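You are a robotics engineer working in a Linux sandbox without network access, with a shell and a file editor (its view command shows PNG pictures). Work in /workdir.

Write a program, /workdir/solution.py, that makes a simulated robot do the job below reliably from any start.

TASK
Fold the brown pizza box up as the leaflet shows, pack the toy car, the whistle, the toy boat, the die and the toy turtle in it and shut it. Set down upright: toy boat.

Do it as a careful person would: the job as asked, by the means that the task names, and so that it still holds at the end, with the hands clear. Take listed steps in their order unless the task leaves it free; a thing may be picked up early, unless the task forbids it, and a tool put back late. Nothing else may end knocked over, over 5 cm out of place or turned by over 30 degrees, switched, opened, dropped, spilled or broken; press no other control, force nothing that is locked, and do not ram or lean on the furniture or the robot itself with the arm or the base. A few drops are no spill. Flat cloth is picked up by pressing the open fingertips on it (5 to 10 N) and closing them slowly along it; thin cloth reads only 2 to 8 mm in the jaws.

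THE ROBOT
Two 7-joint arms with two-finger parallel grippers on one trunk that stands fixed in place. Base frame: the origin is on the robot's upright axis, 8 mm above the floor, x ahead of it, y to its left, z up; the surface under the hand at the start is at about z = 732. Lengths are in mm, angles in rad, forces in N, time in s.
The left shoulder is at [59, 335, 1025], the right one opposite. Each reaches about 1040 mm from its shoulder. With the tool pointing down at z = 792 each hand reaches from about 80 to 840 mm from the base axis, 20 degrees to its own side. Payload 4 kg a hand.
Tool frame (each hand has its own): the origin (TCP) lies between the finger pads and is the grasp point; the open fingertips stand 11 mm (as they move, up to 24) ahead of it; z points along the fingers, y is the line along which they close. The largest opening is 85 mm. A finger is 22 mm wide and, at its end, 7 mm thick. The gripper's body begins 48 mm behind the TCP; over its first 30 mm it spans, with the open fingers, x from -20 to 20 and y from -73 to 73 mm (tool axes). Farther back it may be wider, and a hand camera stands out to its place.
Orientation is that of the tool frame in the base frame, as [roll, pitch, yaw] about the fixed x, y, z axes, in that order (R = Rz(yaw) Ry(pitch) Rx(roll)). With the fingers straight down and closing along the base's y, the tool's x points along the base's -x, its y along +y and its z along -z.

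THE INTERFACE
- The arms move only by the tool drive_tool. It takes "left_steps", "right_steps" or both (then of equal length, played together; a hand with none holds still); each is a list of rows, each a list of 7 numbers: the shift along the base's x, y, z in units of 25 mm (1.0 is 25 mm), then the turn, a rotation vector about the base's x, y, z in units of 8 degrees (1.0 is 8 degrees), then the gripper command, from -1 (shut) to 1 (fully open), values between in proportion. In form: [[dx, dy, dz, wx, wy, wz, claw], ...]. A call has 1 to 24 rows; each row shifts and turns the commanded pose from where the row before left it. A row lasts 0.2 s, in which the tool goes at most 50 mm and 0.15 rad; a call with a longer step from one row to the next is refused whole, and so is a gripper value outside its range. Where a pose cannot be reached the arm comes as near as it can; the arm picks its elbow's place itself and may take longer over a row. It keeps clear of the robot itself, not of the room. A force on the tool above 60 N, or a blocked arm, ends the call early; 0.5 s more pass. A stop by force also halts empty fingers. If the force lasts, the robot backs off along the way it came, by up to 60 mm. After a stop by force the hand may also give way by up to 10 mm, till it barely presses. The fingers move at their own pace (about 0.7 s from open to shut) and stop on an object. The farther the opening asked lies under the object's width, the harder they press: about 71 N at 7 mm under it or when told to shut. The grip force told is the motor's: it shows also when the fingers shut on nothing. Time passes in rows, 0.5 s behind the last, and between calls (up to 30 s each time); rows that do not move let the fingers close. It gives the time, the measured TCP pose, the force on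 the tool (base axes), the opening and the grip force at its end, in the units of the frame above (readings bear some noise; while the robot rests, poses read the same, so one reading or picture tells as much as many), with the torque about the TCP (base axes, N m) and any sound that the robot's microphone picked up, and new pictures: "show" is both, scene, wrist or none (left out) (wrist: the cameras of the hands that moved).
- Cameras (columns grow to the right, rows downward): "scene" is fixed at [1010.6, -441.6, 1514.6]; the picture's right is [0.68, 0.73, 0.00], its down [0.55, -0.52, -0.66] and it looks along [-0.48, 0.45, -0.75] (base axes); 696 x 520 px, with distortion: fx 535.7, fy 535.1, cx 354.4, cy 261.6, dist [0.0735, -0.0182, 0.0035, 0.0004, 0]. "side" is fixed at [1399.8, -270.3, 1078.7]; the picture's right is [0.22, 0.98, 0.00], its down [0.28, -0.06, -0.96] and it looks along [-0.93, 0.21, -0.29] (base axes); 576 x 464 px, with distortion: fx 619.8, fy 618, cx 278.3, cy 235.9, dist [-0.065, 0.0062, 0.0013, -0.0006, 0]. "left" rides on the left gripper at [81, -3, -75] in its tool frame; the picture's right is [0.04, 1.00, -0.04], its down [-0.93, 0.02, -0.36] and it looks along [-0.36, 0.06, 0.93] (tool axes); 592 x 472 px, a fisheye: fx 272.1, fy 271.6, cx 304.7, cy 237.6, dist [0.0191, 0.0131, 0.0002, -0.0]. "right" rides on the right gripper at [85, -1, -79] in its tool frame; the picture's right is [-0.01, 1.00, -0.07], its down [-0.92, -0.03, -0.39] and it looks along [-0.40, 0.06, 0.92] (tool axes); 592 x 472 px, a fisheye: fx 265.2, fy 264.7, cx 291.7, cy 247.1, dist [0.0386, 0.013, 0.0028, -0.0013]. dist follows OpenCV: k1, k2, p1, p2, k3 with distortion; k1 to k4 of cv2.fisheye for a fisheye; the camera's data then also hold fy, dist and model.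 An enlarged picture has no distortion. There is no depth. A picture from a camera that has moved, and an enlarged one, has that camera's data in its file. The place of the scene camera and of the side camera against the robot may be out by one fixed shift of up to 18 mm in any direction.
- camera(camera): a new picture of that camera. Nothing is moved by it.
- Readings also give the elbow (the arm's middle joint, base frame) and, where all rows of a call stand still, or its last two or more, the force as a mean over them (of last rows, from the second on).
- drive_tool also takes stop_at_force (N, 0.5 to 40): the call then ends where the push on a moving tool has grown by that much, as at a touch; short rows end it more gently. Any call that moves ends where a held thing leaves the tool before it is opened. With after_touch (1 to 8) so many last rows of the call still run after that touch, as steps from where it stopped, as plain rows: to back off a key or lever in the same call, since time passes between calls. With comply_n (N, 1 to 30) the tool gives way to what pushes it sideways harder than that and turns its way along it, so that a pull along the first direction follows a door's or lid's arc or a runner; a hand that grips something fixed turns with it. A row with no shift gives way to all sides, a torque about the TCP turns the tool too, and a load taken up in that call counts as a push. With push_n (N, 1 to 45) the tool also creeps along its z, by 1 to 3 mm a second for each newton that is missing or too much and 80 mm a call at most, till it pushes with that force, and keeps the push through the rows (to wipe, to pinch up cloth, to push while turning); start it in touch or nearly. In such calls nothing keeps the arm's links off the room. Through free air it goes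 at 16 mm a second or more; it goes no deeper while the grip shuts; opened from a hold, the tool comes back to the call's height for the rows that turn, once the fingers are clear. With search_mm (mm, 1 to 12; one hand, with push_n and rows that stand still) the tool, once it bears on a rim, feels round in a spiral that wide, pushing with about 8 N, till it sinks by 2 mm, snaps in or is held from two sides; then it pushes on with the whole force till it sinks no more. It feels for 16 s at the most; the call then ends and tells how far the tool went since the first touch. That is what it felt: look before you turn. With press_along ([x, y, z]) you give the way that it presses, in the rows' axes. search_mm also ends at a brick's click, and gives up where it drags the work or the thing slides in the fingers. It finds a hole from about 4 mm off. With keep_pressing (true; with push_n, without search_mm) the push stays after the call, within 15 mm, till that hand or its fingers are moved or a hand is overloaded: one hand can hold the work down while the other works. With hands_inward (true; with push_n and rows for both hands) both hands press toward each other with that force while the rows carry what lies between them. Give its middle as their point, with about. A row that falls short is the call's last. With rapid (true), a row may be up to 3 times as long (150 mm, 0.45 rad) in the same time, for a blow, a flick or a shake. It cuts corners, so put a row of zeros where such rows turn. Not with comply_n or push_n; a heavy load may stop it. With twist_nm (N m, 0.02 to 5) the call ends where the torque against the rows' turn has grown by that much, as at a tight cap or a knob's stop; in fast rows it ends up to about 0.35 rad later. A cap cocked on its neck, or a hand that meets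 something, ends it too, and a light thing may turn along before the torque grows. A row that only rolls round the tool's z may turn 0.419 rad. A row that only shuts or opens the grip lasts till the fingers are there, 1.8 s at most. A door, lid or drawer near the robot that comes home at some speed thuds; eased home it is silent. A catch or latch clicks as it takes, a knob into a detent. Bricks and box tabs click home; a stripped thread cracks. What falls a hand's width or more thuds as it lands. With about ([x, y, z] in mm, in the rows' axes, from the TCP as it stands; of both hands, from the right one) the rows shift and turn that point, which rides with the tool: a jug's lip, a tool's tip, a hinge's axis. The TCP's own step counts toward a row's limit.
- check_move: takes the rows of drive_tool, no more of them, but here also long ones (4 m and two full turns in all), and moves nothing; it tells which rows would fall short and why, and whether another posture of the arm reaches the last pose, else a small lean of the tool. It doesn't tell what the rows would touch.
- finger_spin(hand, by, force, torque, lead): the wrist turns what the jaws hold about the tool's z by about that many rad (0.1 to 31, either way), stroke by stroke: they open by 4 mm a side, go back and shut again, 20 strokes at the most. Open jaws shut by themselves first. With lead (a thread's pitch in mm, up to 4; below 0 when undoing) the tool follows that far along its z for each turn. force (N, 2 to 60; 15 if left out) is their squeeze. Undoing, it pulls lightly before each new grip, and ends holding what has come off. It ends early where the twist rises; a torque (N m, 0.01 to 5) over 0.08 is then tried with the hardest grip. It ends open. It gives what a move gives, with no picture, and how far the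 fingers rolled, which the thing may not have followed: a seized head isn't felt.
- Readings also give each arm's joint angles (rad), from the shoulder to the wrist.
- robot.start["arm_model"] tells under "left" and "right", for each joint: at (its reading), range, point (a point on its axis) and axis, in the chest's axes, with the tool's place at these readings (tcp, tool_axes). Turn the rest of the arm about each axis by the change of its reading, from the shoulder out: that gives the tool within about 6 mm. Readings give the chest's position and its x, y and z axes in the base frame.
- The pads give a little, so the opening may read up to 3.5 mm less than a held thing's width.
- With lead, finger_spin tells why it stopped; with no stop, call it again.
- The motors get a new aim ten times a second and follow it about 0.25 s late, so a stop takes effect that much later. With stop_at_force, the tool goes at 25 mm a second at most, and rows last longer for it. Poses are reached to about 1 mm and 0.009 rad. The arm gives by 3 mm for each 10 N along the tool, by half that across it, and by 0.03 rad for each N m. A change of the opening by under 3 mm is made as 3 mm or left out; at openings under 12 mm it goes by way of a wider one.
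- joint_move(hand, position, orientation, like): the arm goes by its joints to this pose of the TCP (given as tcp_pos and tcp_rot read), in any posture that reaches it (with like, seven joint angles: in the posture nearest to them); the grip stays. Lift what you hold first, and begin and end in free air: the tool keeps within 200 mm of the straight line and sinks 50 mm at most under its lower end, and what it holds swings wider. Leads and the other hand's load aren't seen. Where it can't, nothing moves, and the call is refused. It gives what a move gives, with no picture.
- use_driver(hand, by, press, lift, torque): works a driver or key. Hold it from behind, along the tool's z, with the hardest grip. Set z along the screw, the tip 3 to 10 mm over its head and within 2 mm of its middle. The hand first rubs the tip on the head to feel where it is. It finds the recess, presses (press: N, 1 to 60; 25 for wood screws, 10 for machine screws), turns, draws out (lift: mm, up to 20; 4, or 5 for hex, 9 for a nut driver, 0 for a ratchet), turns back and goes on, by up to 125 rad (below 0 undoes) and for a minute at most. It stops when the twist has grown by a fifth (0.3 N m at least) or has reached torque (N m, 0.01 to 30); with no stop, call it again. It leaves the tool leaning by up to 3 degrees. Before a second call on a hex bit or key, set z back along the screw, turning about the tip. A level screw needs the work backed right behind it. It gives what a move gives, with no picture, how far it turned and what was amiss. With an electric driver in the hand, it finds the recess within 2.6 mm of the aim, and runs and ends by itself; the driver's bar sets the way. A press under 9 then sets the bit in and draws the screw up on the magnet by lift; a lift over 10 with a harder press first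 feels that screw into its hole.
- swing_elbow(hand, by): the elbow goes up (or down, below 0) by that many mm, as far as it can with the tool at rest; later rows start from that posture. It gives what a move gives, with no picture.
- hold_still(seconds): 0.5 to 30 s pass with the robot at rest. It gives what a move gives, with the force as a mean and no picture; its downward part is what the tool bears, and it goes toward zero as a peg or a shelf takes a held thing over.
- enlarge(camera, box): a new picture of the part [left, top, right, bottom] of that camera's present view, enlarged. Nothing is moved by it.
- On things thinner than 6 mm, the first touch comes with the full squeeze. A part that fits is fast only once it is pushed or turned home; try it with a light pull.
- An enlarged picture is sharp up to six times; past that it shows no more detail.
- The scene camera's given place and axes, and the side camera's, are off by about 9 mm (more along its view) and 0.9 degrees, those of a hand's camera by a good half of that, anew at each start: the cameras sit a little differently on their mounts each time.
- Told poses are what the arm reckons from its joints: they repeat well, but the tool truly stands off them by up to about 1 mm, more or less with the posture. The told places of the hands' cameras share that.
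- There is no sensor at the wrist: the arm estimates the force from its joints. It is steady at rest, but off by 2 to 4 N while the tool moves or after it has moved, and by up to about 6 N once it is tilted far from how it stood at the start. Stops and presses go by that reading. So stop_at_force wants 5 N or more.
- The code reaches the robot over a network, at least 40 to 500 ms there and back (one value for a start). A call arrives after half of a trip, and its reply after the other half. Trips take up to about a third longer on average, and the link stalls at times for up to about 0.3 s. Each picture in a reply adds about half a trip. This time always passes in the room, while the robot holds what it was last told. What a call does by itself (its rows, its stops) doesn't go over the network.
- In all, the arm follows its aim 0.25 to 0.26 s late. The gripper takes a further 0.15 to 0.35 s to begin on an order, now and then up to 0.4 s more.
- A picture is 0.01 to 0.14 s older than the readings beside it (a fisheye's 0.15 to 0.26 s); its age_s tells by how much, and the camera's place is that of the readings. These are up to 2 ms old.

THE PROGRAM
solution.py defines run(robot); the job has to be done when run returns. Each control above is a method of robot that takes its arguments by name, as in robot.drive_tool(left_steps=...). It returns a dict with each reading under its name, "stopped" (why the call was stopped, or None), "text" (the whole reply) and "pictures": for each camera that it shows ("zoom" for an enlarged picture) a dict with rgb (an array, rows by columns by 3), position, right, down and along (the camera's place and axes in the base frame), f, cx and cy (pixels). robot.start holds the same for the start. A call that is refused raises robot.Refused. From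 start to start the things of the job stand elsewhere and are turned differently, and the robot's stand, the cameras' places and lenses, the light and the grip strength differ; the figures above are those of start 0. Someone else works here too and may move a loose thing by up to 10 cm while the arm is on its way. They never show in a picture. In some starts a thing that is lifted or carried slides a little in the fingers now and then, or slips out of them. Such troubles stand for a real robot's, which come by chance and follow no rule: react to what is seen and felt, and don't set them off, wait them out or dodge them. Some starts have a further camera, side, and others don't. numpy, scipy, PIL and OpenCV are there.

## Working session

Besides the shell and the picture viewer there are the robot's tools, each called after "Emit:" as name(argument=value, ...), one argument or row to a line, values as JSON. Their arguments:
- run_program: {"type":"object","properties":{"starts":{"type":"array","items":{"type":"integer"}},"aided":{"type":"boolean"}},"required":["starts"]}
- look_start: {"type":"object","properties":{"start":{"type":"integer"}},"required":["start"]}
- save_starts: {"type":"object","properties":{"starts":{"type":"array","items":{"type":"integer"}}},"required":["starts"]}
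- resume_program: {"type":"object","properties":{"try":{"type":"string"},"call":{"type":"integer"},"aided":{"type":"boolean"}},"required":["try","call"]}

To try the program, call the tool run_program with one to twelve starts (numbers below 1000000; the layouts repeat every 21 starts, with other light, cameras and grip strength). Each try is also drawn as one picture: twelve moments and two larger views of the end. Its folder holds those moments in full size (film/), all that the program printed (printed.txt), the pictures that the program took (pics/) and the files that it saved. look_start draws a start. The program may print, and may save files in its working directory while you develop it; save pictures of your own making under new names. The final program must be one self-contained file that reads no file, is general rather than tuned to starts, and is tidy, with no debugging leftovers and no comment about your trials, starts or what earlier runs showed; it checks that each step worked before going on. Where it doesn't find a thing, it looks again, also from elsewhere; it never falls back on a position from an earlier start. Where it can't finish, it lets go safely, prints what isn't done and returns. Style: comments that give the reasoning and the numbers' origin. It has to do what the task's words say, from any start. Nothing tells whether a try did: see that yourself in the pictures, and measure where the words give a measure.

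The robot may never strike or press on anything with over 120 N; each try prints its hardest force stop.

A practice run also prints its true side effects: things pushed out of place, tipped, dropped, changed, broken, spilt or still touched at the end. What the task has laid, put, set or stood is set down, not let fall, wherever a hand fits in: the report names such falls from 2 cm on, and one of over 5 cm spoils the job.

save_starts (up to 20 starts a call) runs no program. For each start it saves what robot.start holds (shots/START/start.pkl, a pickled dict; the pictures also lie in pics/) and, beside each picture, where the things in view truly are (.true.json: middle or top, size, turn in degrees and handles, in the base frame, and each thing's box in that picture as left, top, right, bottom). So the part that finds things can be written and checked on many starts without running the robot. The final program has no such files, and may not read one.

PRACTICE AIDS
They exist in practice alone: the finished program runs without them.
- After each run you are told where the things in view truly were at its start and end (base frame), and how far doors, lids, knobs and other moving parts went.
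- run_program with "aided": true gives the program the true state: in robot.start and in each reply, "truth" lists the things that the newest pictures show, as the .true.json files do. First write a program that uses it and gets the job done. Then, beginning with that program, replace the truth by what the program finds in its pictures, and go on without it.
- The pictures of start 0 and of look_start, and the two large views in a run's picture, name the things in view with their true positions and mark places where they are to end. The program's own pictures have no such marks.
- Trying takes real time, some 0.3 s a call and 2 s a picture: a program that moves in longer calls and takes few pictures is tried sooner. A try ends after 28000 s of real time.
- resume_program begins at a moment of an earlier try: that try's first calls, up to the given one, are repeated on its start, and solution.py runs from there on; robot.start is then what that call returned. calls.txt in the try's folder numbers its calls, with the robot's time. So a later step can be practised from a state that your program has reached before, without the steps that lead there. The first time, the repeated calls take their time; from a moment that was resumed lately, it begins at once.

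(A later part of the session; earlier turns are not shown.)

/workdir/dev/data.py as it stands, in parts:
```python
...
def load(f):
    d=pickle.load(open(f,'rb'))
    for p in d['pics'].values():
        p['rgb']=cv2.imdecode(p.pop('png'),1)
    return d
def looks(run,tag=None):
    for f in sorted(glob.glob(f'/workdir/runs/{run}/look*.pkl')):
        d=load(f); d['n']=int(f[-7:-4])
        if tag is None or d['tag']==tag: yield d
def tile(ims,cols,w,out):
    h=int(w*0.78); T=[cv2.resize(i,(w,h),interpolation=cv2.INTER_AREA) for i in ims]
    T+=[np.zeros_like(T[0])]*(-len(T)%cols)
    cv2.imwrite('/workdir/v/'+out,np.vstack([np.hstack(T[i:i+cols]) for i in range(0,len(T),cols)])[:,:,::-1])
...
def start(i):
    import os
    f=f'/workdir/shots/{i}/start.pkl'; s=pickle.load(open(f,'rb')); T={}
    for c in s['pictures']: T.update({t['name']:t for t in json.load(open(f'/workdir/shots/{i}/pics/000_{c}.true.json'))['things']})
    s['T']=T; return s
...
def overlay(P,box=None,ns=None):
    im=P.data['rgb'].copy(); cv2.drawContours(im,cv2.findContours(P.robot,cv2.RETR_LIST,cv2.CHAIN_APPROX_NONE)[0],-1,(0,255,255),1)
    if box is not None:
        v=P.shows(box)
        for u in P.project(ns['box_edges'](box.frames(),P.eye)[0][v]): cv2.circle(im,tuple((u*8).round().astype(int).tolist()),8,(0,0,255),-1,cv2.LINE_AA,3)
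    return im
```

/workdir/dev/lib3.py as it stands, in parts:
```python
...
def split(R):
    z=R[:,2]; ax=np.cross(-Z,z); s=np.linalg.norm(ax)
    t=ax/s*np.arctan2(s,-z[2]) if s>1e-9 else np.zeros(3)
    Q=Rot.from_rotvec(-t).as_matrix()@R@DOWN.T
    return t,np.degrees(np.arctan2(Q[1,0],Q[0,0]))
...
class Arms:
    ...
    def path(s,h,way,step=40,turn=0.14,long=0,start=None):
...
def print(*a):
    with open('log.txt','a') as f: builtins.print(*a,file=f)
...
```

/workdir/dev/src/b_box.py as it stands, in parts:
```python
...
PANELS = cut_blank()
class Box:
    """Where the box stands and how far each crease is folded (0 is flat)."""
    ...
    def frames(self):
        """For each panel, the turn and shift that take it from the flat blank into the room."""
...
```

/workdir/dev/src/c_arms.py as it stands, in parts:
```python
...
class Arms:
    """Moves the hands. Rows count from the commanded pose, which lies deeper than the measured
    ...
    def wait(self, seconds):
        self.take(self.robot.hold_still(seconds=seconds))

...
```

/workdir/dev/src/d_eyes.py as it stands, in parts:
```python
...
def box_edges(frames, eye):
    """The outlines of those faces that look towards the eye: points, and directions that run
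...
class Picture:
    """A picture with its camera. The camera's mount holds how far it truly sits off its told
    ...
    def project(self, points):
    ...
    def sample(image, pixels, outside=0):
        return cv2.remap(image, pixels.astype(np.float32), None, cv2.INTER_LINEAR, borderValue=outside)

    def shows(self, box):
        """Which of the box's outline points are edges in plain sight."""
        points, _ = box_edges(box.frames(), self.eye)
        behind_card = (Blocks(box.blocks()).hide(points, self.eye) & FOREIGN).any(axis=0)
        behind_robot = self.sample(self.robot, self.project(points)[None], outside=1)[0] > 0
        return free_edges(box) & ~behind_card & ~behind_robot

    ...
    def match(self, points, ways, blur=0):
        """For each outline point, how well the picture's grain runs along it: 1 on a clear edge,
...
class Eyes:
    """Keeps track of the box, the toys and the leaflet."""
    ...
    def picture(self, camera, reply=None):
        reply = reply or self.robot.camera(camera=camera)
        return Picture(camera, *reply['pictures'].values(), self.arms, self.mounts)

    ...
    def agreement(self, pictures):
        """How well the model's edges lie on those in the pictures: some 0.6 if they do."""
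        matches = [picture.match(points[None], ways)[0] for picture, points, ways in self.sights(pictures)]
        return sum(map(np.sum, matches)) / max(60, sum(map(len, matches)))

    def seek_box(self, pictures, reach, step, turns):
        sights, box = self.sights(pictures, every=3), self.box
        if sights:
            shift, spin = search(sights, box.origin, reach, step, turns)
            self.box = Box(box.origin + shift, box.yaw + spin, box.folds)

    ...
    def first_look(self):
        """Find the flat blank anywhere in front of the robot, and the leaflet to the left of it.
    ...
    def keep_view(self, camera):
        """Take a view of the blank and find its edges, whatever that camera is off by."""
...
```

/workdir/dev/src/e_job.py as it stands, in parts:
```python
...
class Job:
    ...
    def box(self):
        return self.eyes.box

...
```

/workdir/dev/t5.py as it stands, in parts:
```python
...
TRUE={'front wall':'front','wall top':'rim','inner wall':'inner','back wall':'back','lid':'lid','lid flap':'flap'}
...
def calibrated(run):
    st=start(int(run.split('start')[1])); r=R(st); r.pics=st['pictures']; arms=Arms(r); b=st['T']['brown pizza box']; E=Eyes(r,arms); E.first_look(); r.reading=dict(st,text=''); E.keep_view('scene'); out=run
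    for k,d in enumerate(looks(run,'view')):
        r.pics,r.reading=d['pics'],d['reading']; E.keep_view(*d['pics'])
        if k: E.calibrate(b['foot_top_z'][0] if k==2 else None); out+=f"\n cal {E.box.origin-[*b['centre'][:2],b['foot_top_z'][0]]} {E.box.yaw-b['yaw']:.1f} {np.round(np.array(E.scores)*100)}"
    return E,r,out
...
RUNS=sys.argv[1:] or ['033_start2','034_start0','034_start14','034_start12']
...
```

View /workdir/v/m1.png

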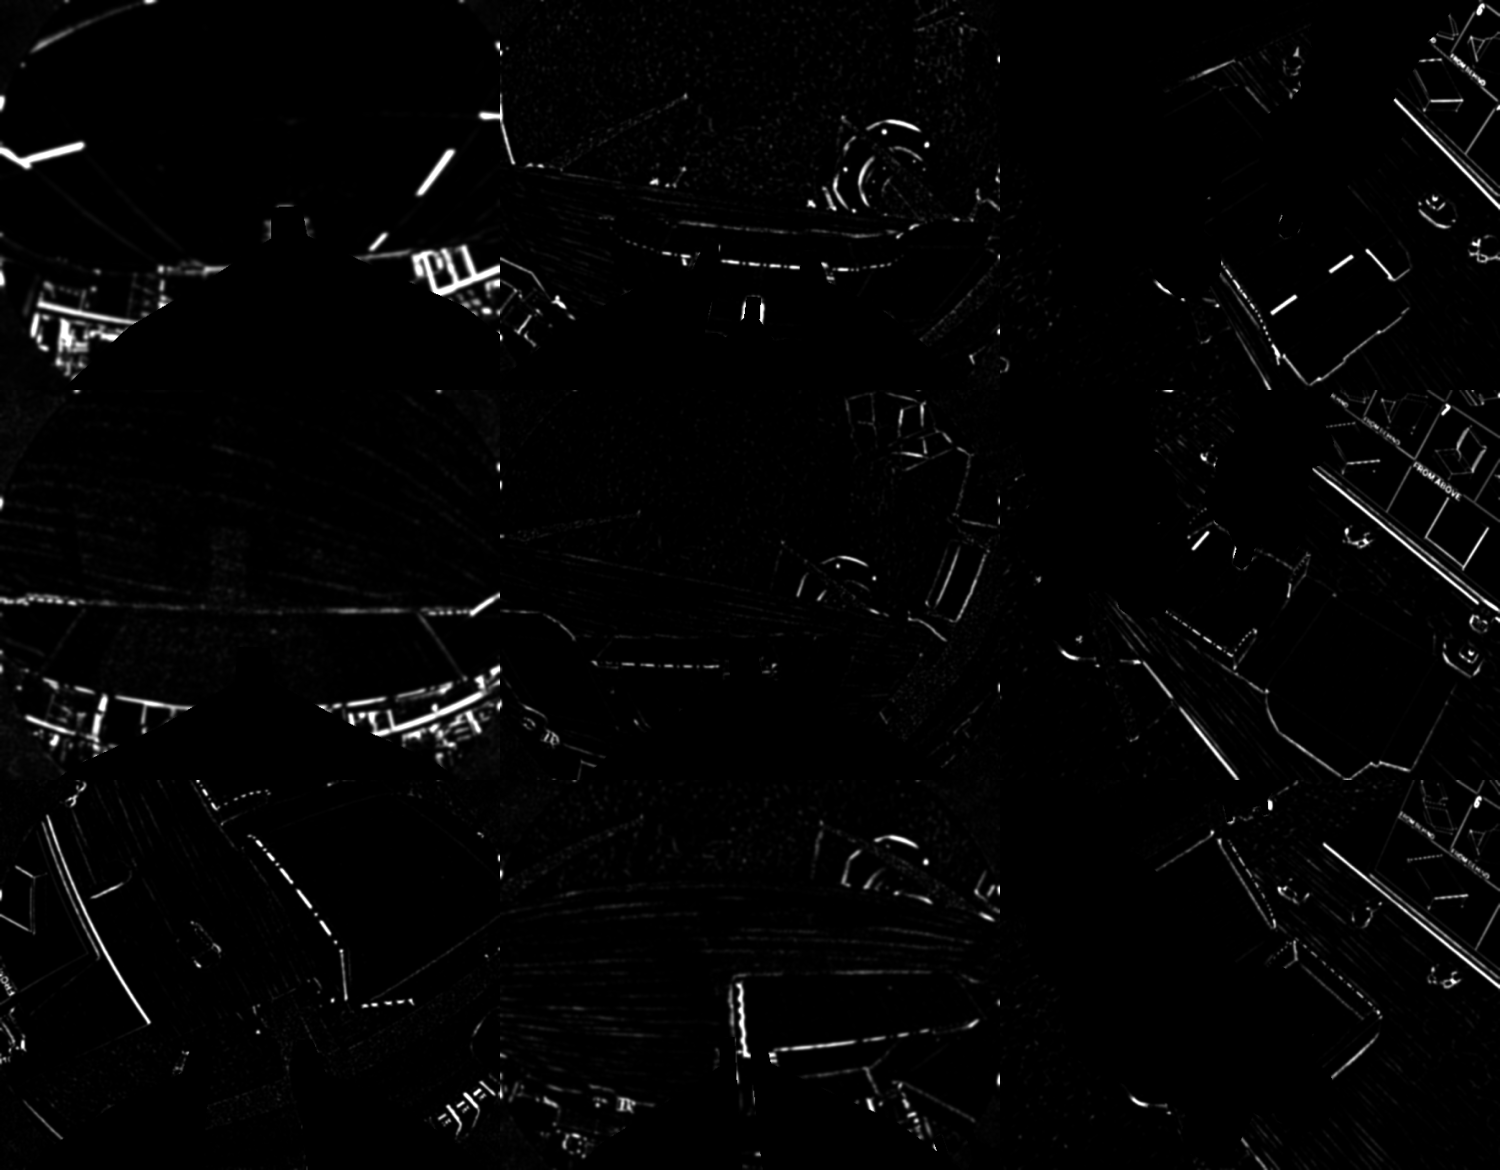

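```bash
cd /workdir/dev && cat > /tmp/t.py <<'EOF'
import sys; sys.path.insert(0,'/workdir/dev'); sys.argv=sys.argv[:1]
from t5 import *
import traceback
def below(name):
    S={name}
    for k,p in PANELS.items():
        if p[0] in S: S.add(k)
    return S
def job(run):
  try:
    E,r,out=calibrated(run); s=1 if E.box.x[1]<0 else -1; res=[]
    X=[{},{('side',s):86},{},{('side',-s):86},{('back ear',-s):88,('front ear',-s):84},{('back ear',s):88,('front ear',s):84},{('side',-s):90},
       dict(front=90,rim=84,inner=96),dict(back=42,flap=70),{'back':48,('wing',1):58},{'back':48,('wing',1):88},{'back':48,('wing',-1):58},{'back':48,('wing',-1):88},dict(back=45),dict(back=45),dict(back=88,lid=92,flap=86)]
    if 'start12' in run: X=X[:7]
    for d,x in zip(looks(run,'look'),X):
        E.arms.reading=d['reading']; T=d['truth']; b=T['brown pizza box']
        E.box=Box([*b['centre'][:2],E.box.origin[2]],b['yaw'],E.box.folds); E.box.folds.update(x); E.box.folds.update({k:T[n]['now'] for n,k in TRUE.items() if n in T})
        Ps=[Picture(c,p,E.arms,E.mounts) for c,p in d['pics'].items()]; E.fit(Ps,(3,2,2))
        for P in Ps:
            k=P.data['f']/np.linalg.norm(E.box.origin-P.eye); L=P.logs.mean(2); w=int(3*k)*2+1
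            bh=cv2.morphologyEx(L,cv2.MORPH_BLACKHAT,cv2.getStructuringElement(cv2.MORPH_ELLIPSE,(w,w))); P.bh=cv2.GaussianBlur(bh**2/(bh**2+.2**2),(0,0),k*.8)*(P.robot==0)
        for name in x:
            true=E.box.folds[name]; B=below(name); own=np.concatenate([((SAMPLES[k][0]-PANELS[name][1])@PANELS[name][2]>8)&(k in B) for k in PANELS]); C=[]; A=np.arange(-10,125,1.5)
            for f in A:
                E.box.folds[name]=f; F=E.box.frames(); c=[]
                mid=np.vstack([SAMPLES[k][0]@a.T+sh for k,(a,sh) in F.items()]); out=np.vstack([np.cross(SAMPLES[k][1],Z)@a.T for k,(a,sh) in F.items()]); nor=np.array([a[:,2] for a,sh in F.values()])[OWNERS]
                for P in Ps:
                    v=P.shows(E.box)&own; pts,w=box_edges(F,P.eye); ray=P.eye-mid; ray/=np.linalg.norm(ray,axis=1)[:,None]; fac=(ray*out).sum(1)>0.1; flat=np.minimum(1,abs((ray*nor).sum(1))*4)
                    m=P.match(pts[None],w,2)[0]; h=P.sample(P.bh,P.project(mid+w*np.linspace(-4,4,7)[:,None,None]))
                    c.append([v.sum(),m[v].sum(),(m*flat)[v].sum(),h.mean(0)[v&fac].sum(),np.ptp(h,axis=0)[v&fac].sum(),(m*flat)[v&~fac].sum()])
                C.append(c)
            C=np.array(C); 
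            if name=='back' and 'back wall' not in T: true=A[(C.sum(1)@[0,0,1,0,3,0]).argmax()]
            E.box.folds[name]=true; res.append((run,d['n'],name,true,C))
    return res
  except Exception: traceback.print_exc(); return []
from multiprocessing import Pool
with Pool(2) as p: pickle.dump(sum(p.map(job,RUNS),[]),open('/tmp/curves.pkl','wb'))
EOF
OMP_NUM_THREADS=1 python3 /tmp/t.py; cat > /tmp/u.py <<'EOF'
import pickle,numpy as np
R=pickle.load(open('/tmp/curves.pkl','rb')); A=np.arange(-10,125,1.5)
W=[[0,0,1,0,0,0],[0,0,0,1,0,0],[0,0,0,0,1,0],[0,0,1,0,3,0],[-.1,0,1,0,4,0],[0,0,0,0,3,1]]
for run,n,name,true,C in R:
    o=f'{run[-3:]} {n} {str(name):18s} {true:3.0f}'
    for w in W:
        s=C.sum(1)@w; near=abs(A-true)<10; o+=f' | {A[s.argmax()]-true:4.0f} {s[near].max():3.0f}/{s[~near].max():3.0f}'
    print(o)
EOF
python3 /tmp/u.py
```

```text
rt2 39 ('side', -1)        86 |  -48  21/ 26 |   -2  18/  6 |   -2  22/  8 |   -2  86/ 38 |   -2 101/ 36 |   -2  74/ 22
rt2 65 ('side', 1)         84 |    2  33/ 21 |    0  23/ 11 |    0  34/  8 |    0 134/ 33 |    0 157/ 30 |    0 108/ 22
rt2 83 ('back ear', 1)     88 |   -2  19/  6 |    2   2/  1 |    2   4/  3 |    1  28/  8 |    1  28/  6 |    1  19/  8
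rt2 83 ('front ear', 1)    81 |   -1  22/  6 |    2   7/  1 |    2   9/  3 |    2  44/ 13 |    2  50/ 13 |    2  39/ 13
rt2 103 ('back ear', -1)    89 |   -3  11/  4 |  -15   1/  2 |  -39   2/  2 |   -0  14/  8 |   -0  14/  9 |   -0   9/  7
rt2 103 ('front ear', -1)   82 |   -0   8/  7 |    3   3/  2 |    3   5/  2 |    1  22/ 10 |    3  25/  9 |    3  19/ 10
rt2 114 ('side', 1)         90 |    2  20/ 15 |   -1  10/  6 |   -1  17/  6 |   -1  69/ 26 |   -1  80/ 26 |   -1  57/ 17
rt2 136 front               89 |    1  86/ 66 |  -35  10/ 31 |    4  11/ 11 |    1 110/ 90 |    3 102/ 76 |    3  59/ 52
rt2 136 rim                 81 |   12  14/ 31 |  -55   1/  3 |   30   0/  3 |   12  14/ 31 |   22  12/ 27 |   12  14/ 31
rt2 136 inner               98 |   14  12/ 26 |  -73   1/  2 |  -72   0/  3 |   20  12/ 31 |   20  11/ 28 |   20  12/ 32
rt2 158 back                35 |    0 163/ 98 |   22   2/  8 |   60   4/  6 |    0 169/108 |    0 143/ 82 |    0 134/ 85
rt2 158 flap                67 |   -4  43/ 28 |   36   2/  8 |   37   3/  3 |   -4  50/ 33 |   -4  47/ 29 |   -4  13/  9
rt2 171 back                40 |    0 167/ 88 |    0  24/ 11 |    0  30/ 14 |    0 257/109 |    0 247/ 74 |    0 192/ 88
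rt2 171 ('wing', 1)         58 |    1  27/ 15 |    1  15/  5 |    1  19/  4 |    1  86/ 26 |    1  98/ 23 |    1  59/ 14
rt2 181 back                41 |   -3 154/128 |    0  20/ 10 |    0  28/ 10 |    0 230/142 |    0 226/112 |    0 185/106
rt2 181 ('wing', 1)         87 |    6  20/ 12 |    2  17/  9 |    2  24/  5 |    2  92/ 23 |    2 109/ 21 |    2  72/ 16
rt2 201 back                40 |    0 234/129 |    0  22/ 13 |    0  32/ 19 |    0 331/166 |    0 310/122 |    0 256/134
rt2 201 ('wing', -1)        58 |   -5  25/ 21 |   -0   9/  4 |   -0  15/  4 |   -0  67/ 27 |   -0  75/ 23 |   -0  51/ 17
rt2 211 back                41 |    0 236/157 |    2  38/ 21 |    2  45/ 24 |    0 359/197 |    2 351/156 |    0 275/149
rt2 211 ('wing', -1)        92 |   -0  26/ 20 |   -0  25/  6 |   -0  23/  9 |   -0  96/ 44 |   -0 112/ 46 |   -0  71/ 27
rt2 217 back                41 |    0 293/181 |    0  46/ 22 |    2  54/ 27 |    0 449/218 |    0 443/177 |    0 332/154
rt2 300 back                41 |    0 147/116 |    0  31/ 25 |    0  34/ 27 |    0 249/158 |    0 250/149 |    0 194/117
rt2 326 back                87 |   -2 168/ 81 |    0  26/ 18 |  -20  12/ 25 |   -2 194/118 |   -2 169/ 98 |  -20  85/ 93
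rt2 326 lid                 94 |   -2 150/ 47 |    1  47/ 16 |  -26  11/ 21 |   -2 164/ 87 |   -2 143/ 73 |  -23  61/ 84
rt2 326 flap                86 |  -52   0/ 34 |  -94   0/ 10 |  -92   0/  4 |  -52   1/ 35 |  -52   1/ 28 |  -52   1/ 34
rt0 37 ('side', 1)         86 |  -80  34/ 51 |   -1  10/  2 |    0  14/  4 |    0  75/ 57 |    0  82/ 49 |    0  53/ 16
rt0 61 ('side', -1)        83 |   -0  45/ 33 |   -2  14/  6 |   -2  24/  7 |   -2 116/ 41 |   -2 131/ 38 |   -2  81/ 24
rt0 79 ('back ear', -1)    88 |   -4  26/ 11 |   -4   3/  1 |   -2   4/  3 |   -2  37/ 17 |   -2  37/ 15 |   -2  24/ 11
rt0 79 ('front ear', -1)   82 |    0  17/  5 |    2   3/  1 |    2   5/  3 |    2  30/ 11 |    2  32/ 10 |    2  24/ 10
rt0 99 ('back ear', 1)     90 |   -1  15/  7 |  -42   2/  2 |   -6   4/  3 |   -1  22/ 10 |    0  23/  8 |    0  16/ 13
rt0 99 ('front ear', 1)    83 |  -93   2/  2 |    0   2/  1 |   -1   2/  1 |   -3   7/  4 |   -3   8/  4 |   -1   6/  3
rt0 109 ('side', -1)        90 |    2  29/ 19 |    0   9/  4 |    0  16/ 10 |    0  78/ 46 |    0  87/ 48 |    0  53/ 32
rt0 131 front               89 |    1 101/ 83 |   27  13/ 14 |   28  12/ 17 |    3 128/115 |    3 121/104 |   12  75/ 86
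rt0 131 rim                 83 |  -20  17/ 24 |  -59   0/  4 |  -93   0/  4 |  -21  17/ 27 |  -21  14/ 21 |  -21  17/ 27
rt0 131 inner               96 |  -25  12/ 21 |  -80   0/  3 | -103   0/  3 |  -88  12/ 21 |  -88  10/ 15 |  -25  12/ 21
rt0 152 back                38 |    0 156/ 75 |   18   2/  5 |   57   4/  6 |    0 160/ 82 |    0 135/ 57 |    0 125/ 55
rt0 152 flap                70 |    1  39/ 20 |   31   1/  4 |   19   2/  2 |   -2  42/ 25 |   -2  38/ 22 |   -4  13/  9
rt0 165 back                41 |   -2 188/ 73 |    0  14/  8 |    0  18/ 12 |    0 236/ 98 |    0 215/ 65 |   -2 166/ 70
rt0 165 ('wing', 1)         58 |   -7  39/ 30 |   -1  12/  7 |   -1  13/  3 |   -1  78/ 38 |   -1  84/ 33 |   -1  49/ 22
rt0 175 back                40 |   -2 151/130 |    0  11/  9 |    0  17/ 10 |    0 200/147 |    0 188/121 |    0 134/ 77
rt0 175 ('wing', 1)         94 |    6  29/ 24 |   -2  12/  9 |   -0  16/  7 |   -0  76/ 41 |   -0  84/ 40 |   -0  49/ 21
rt0 196 back                41 |    0 173/102 |    0  18/  9 |    0  26/ 13 |    0 250/132 |    0 238/103 |    0 156/ 76
rt0 196 ('wing', -1)        58 |   -8  21/ 18 |   -4   7/  4 |   -4  13/  4 |   -4  58/ 24 |   -4  64/ 19 |   -4  41/ 12
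rt0 206 back                41 |   -2 186/141 |    2  20/ 19 |    0  25/ 20 |    0 259/200 |    0 248/180 |    0 164/139
rt0 206 ('wing', -1)        91 |    4  24/ 18 |   -3  17/  8 |   -3  19/  8 |   -3  72/ 34 |   -3  84/ 35 |   -3  57/ 25
rt0 212 back                40 |    0 217/157 |    2  31/ 14 |    2  38/ 18 |    0 327/199 |    0 321/167 |    0 211/122
rt0 297 back                39 |    0 135/108 |    0  22/ 17 |    2  24/ 19 |    0 204/133 |    0 203/118 |    2 129/ 78
rt0 323 back                87 |   -1 259/103 |    0  31/ 22 |  -20  22/ 28 |   -1 313/170 |   -1 293/155 |   -1 129/127
rt0 323 lid                 94 |   -2 193/ 64 |    1  51/ 16 |  -26  17/ 24 |   -2 235/119 |   -2 219/103 |   -2  98/ 89
rt0 323 flap                86 |  -54   0/ 48 |  -92   0/  9 |  -90   0/  3 |  -54   0/ 50 |  -52   1/ 44 |  -54   0/ 52
t12 41 ('side', -1)        85 |  -77  25/ 32 |    1  16/  8 |    1  26/ 10 |    1 101/ 39 |    1 120/ 41 |    1  83/ 31
t12 72 ('side', 1)         86 |    2  37/ 34 |   -1  12/  3 |   -1  21/  5 |    0  98/ 34 |   -1 111/ 25 |   -1  71/ 18
t12 90 ('back ear', 1)     88 |    1  10/  6 |   36   0/  2 |   31   1/  1 |    1  10/  8 |    1   9/  7 |   -0   7/  5
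t12 90 ('front ear', 1)    85 |   -0  21/  8 |    3   5/  1 |    3   7/  3 |    3  39/ 15 |    3  42/ 14 |    3  33/ 15
t12 110 ('back ear', -1)    89 |   -3  10/  3 |   -1   2/  0 |    0   3/  0 |   -1  16/  3 |   -1  16/  1 |   -1  13/  3
t12 110 ('front ear', -1)   84 |   -1  11/  3 |    2   2/  1 |    2   4/  2 |    1  22/  9 |    2  24/  9 |    2  18/ 10
t12 121 ('side', 1)         90 |    2  26/ 15 |    2  14/  4 |    2  17/  8 |    2  78/ 38 |    2  87/ 40 |    2  61/ 26Traceback (most recent call last):
  File "/tmp/t.py", line 11, in job
    E,r,out=calibrated(run); s=1 if E.box.x[1]<0 else -1; res=[]
            ~~~~~~~~~~^^^^^
  File "/workdir/dev/t5.py", line 15, in calibrated
    r.pics,r.reading=d['pics'],d['reading']; E.keep_view(*d['pics'])
                                             ~~~~~~~~~~~^^^^^^^^^^^^
  File "/workdir/dev/src/d_eyes.py", line 359, in keep_view
    raise Failed(f'the {camera} camera does not show the flat box')
Failed: the right camera does not show the flat box
```

```bash
cd /workdir/dev && cat > /tmp/t.py <<'EOF'
import sys; sys.path.insert(0,'/workdir/dev'); sys.argv=sys.argv[:1]
from t5 import *
ims=[]
for run in RUNS:
    st=start(int(run.split('start')[1])); r=R(st); r.pics=st['pictures']; arms=Arms(r); b=st['T']['brown pizza box']; E=Eyes(r,arms); E.first_look(); tr=[*b['centre'][:2],b['foot_top_z'][0]]
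    r.reading=dict(st,text=''); E.keep_view('scene'); print(E.box.origin-tr)
    for k,d in enumerate(looks(run,'view')):
        r.pics,r.reading=d['pics'],d['reading']; arms.wait(1); V=E.picture(*d['pics']); E.seek_box([V],48,8,range(-4,5,2)); o=E.box.origin-tr
        if '14' in run: ims.append(overlay(V,E.box,ns))
        E.fit([V], (10, 7, 5, 3, 2, 2), cameras=[V.camera], height=10); print(run,k,o,E.box.origin-tr,E.agreement([V]))
        if '14' in run: ims.append(overlay(V,E.box,ns))
tile(ims[:4],2,590,'m1.png')
EOF
OMP_NUM_THREADS=1 python3 /tmp/t.py
```

```text
[-2.  -4.6 -1.1]
033_start2 0 [-2.  -4.6 -1.1] [-1.1 -7.1 -5.6] 0.7746340456195172
033_start2 1 [-1.1  8.9 -5.6] [ 3.1  7.2 -6.2] 0.7801453788236593
033_start2 2 [ 3.1  7.2 -6.2] [1.2 4.5 1.8] 0.7415452042312937
[21.6 -8.4  8. ]
034_start0 0 [ 5.6 -0.4  8. ] [ 3.4 -4.   0.4] 0.8999096143285648
034_start0 1 [-4.6  4.   0.4] [-6.   4.6 -0.5] 0.8846689498924828
034_start0 2 [10.   4.6 -0.5] [0.1 4.1 9.8] 0.8590593277499632
[-6.6  3.  -7.8]
034_start14 0 [-14.6   3.   -7.8] [-9.6  4.2 -0.2] 0.35426150888901026
034_start14 1 [-1.6  4.2 -0.2] [-0.7  0.5  9.3] 0.7691345300582656
034_start14 2 [-0.7 -7.5  9.3] [ 0.  -4.9  5.8] 0.8439303471293842
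[ -0.3   7.3 -15.2]
034_start12 0 [  7.7   7.3 -15.2] [ 5.4  2.7 -2.4] 0.7264465736346831
034_start12 1 [-2.6  2.7 -2.4] [-6.  -0.5 -1.4] 0.7523560432837646
034_start12 2 [-6.  -0.5 -1.4] [-5.4 -2.2 -1. ] 0.7874620949954968
```

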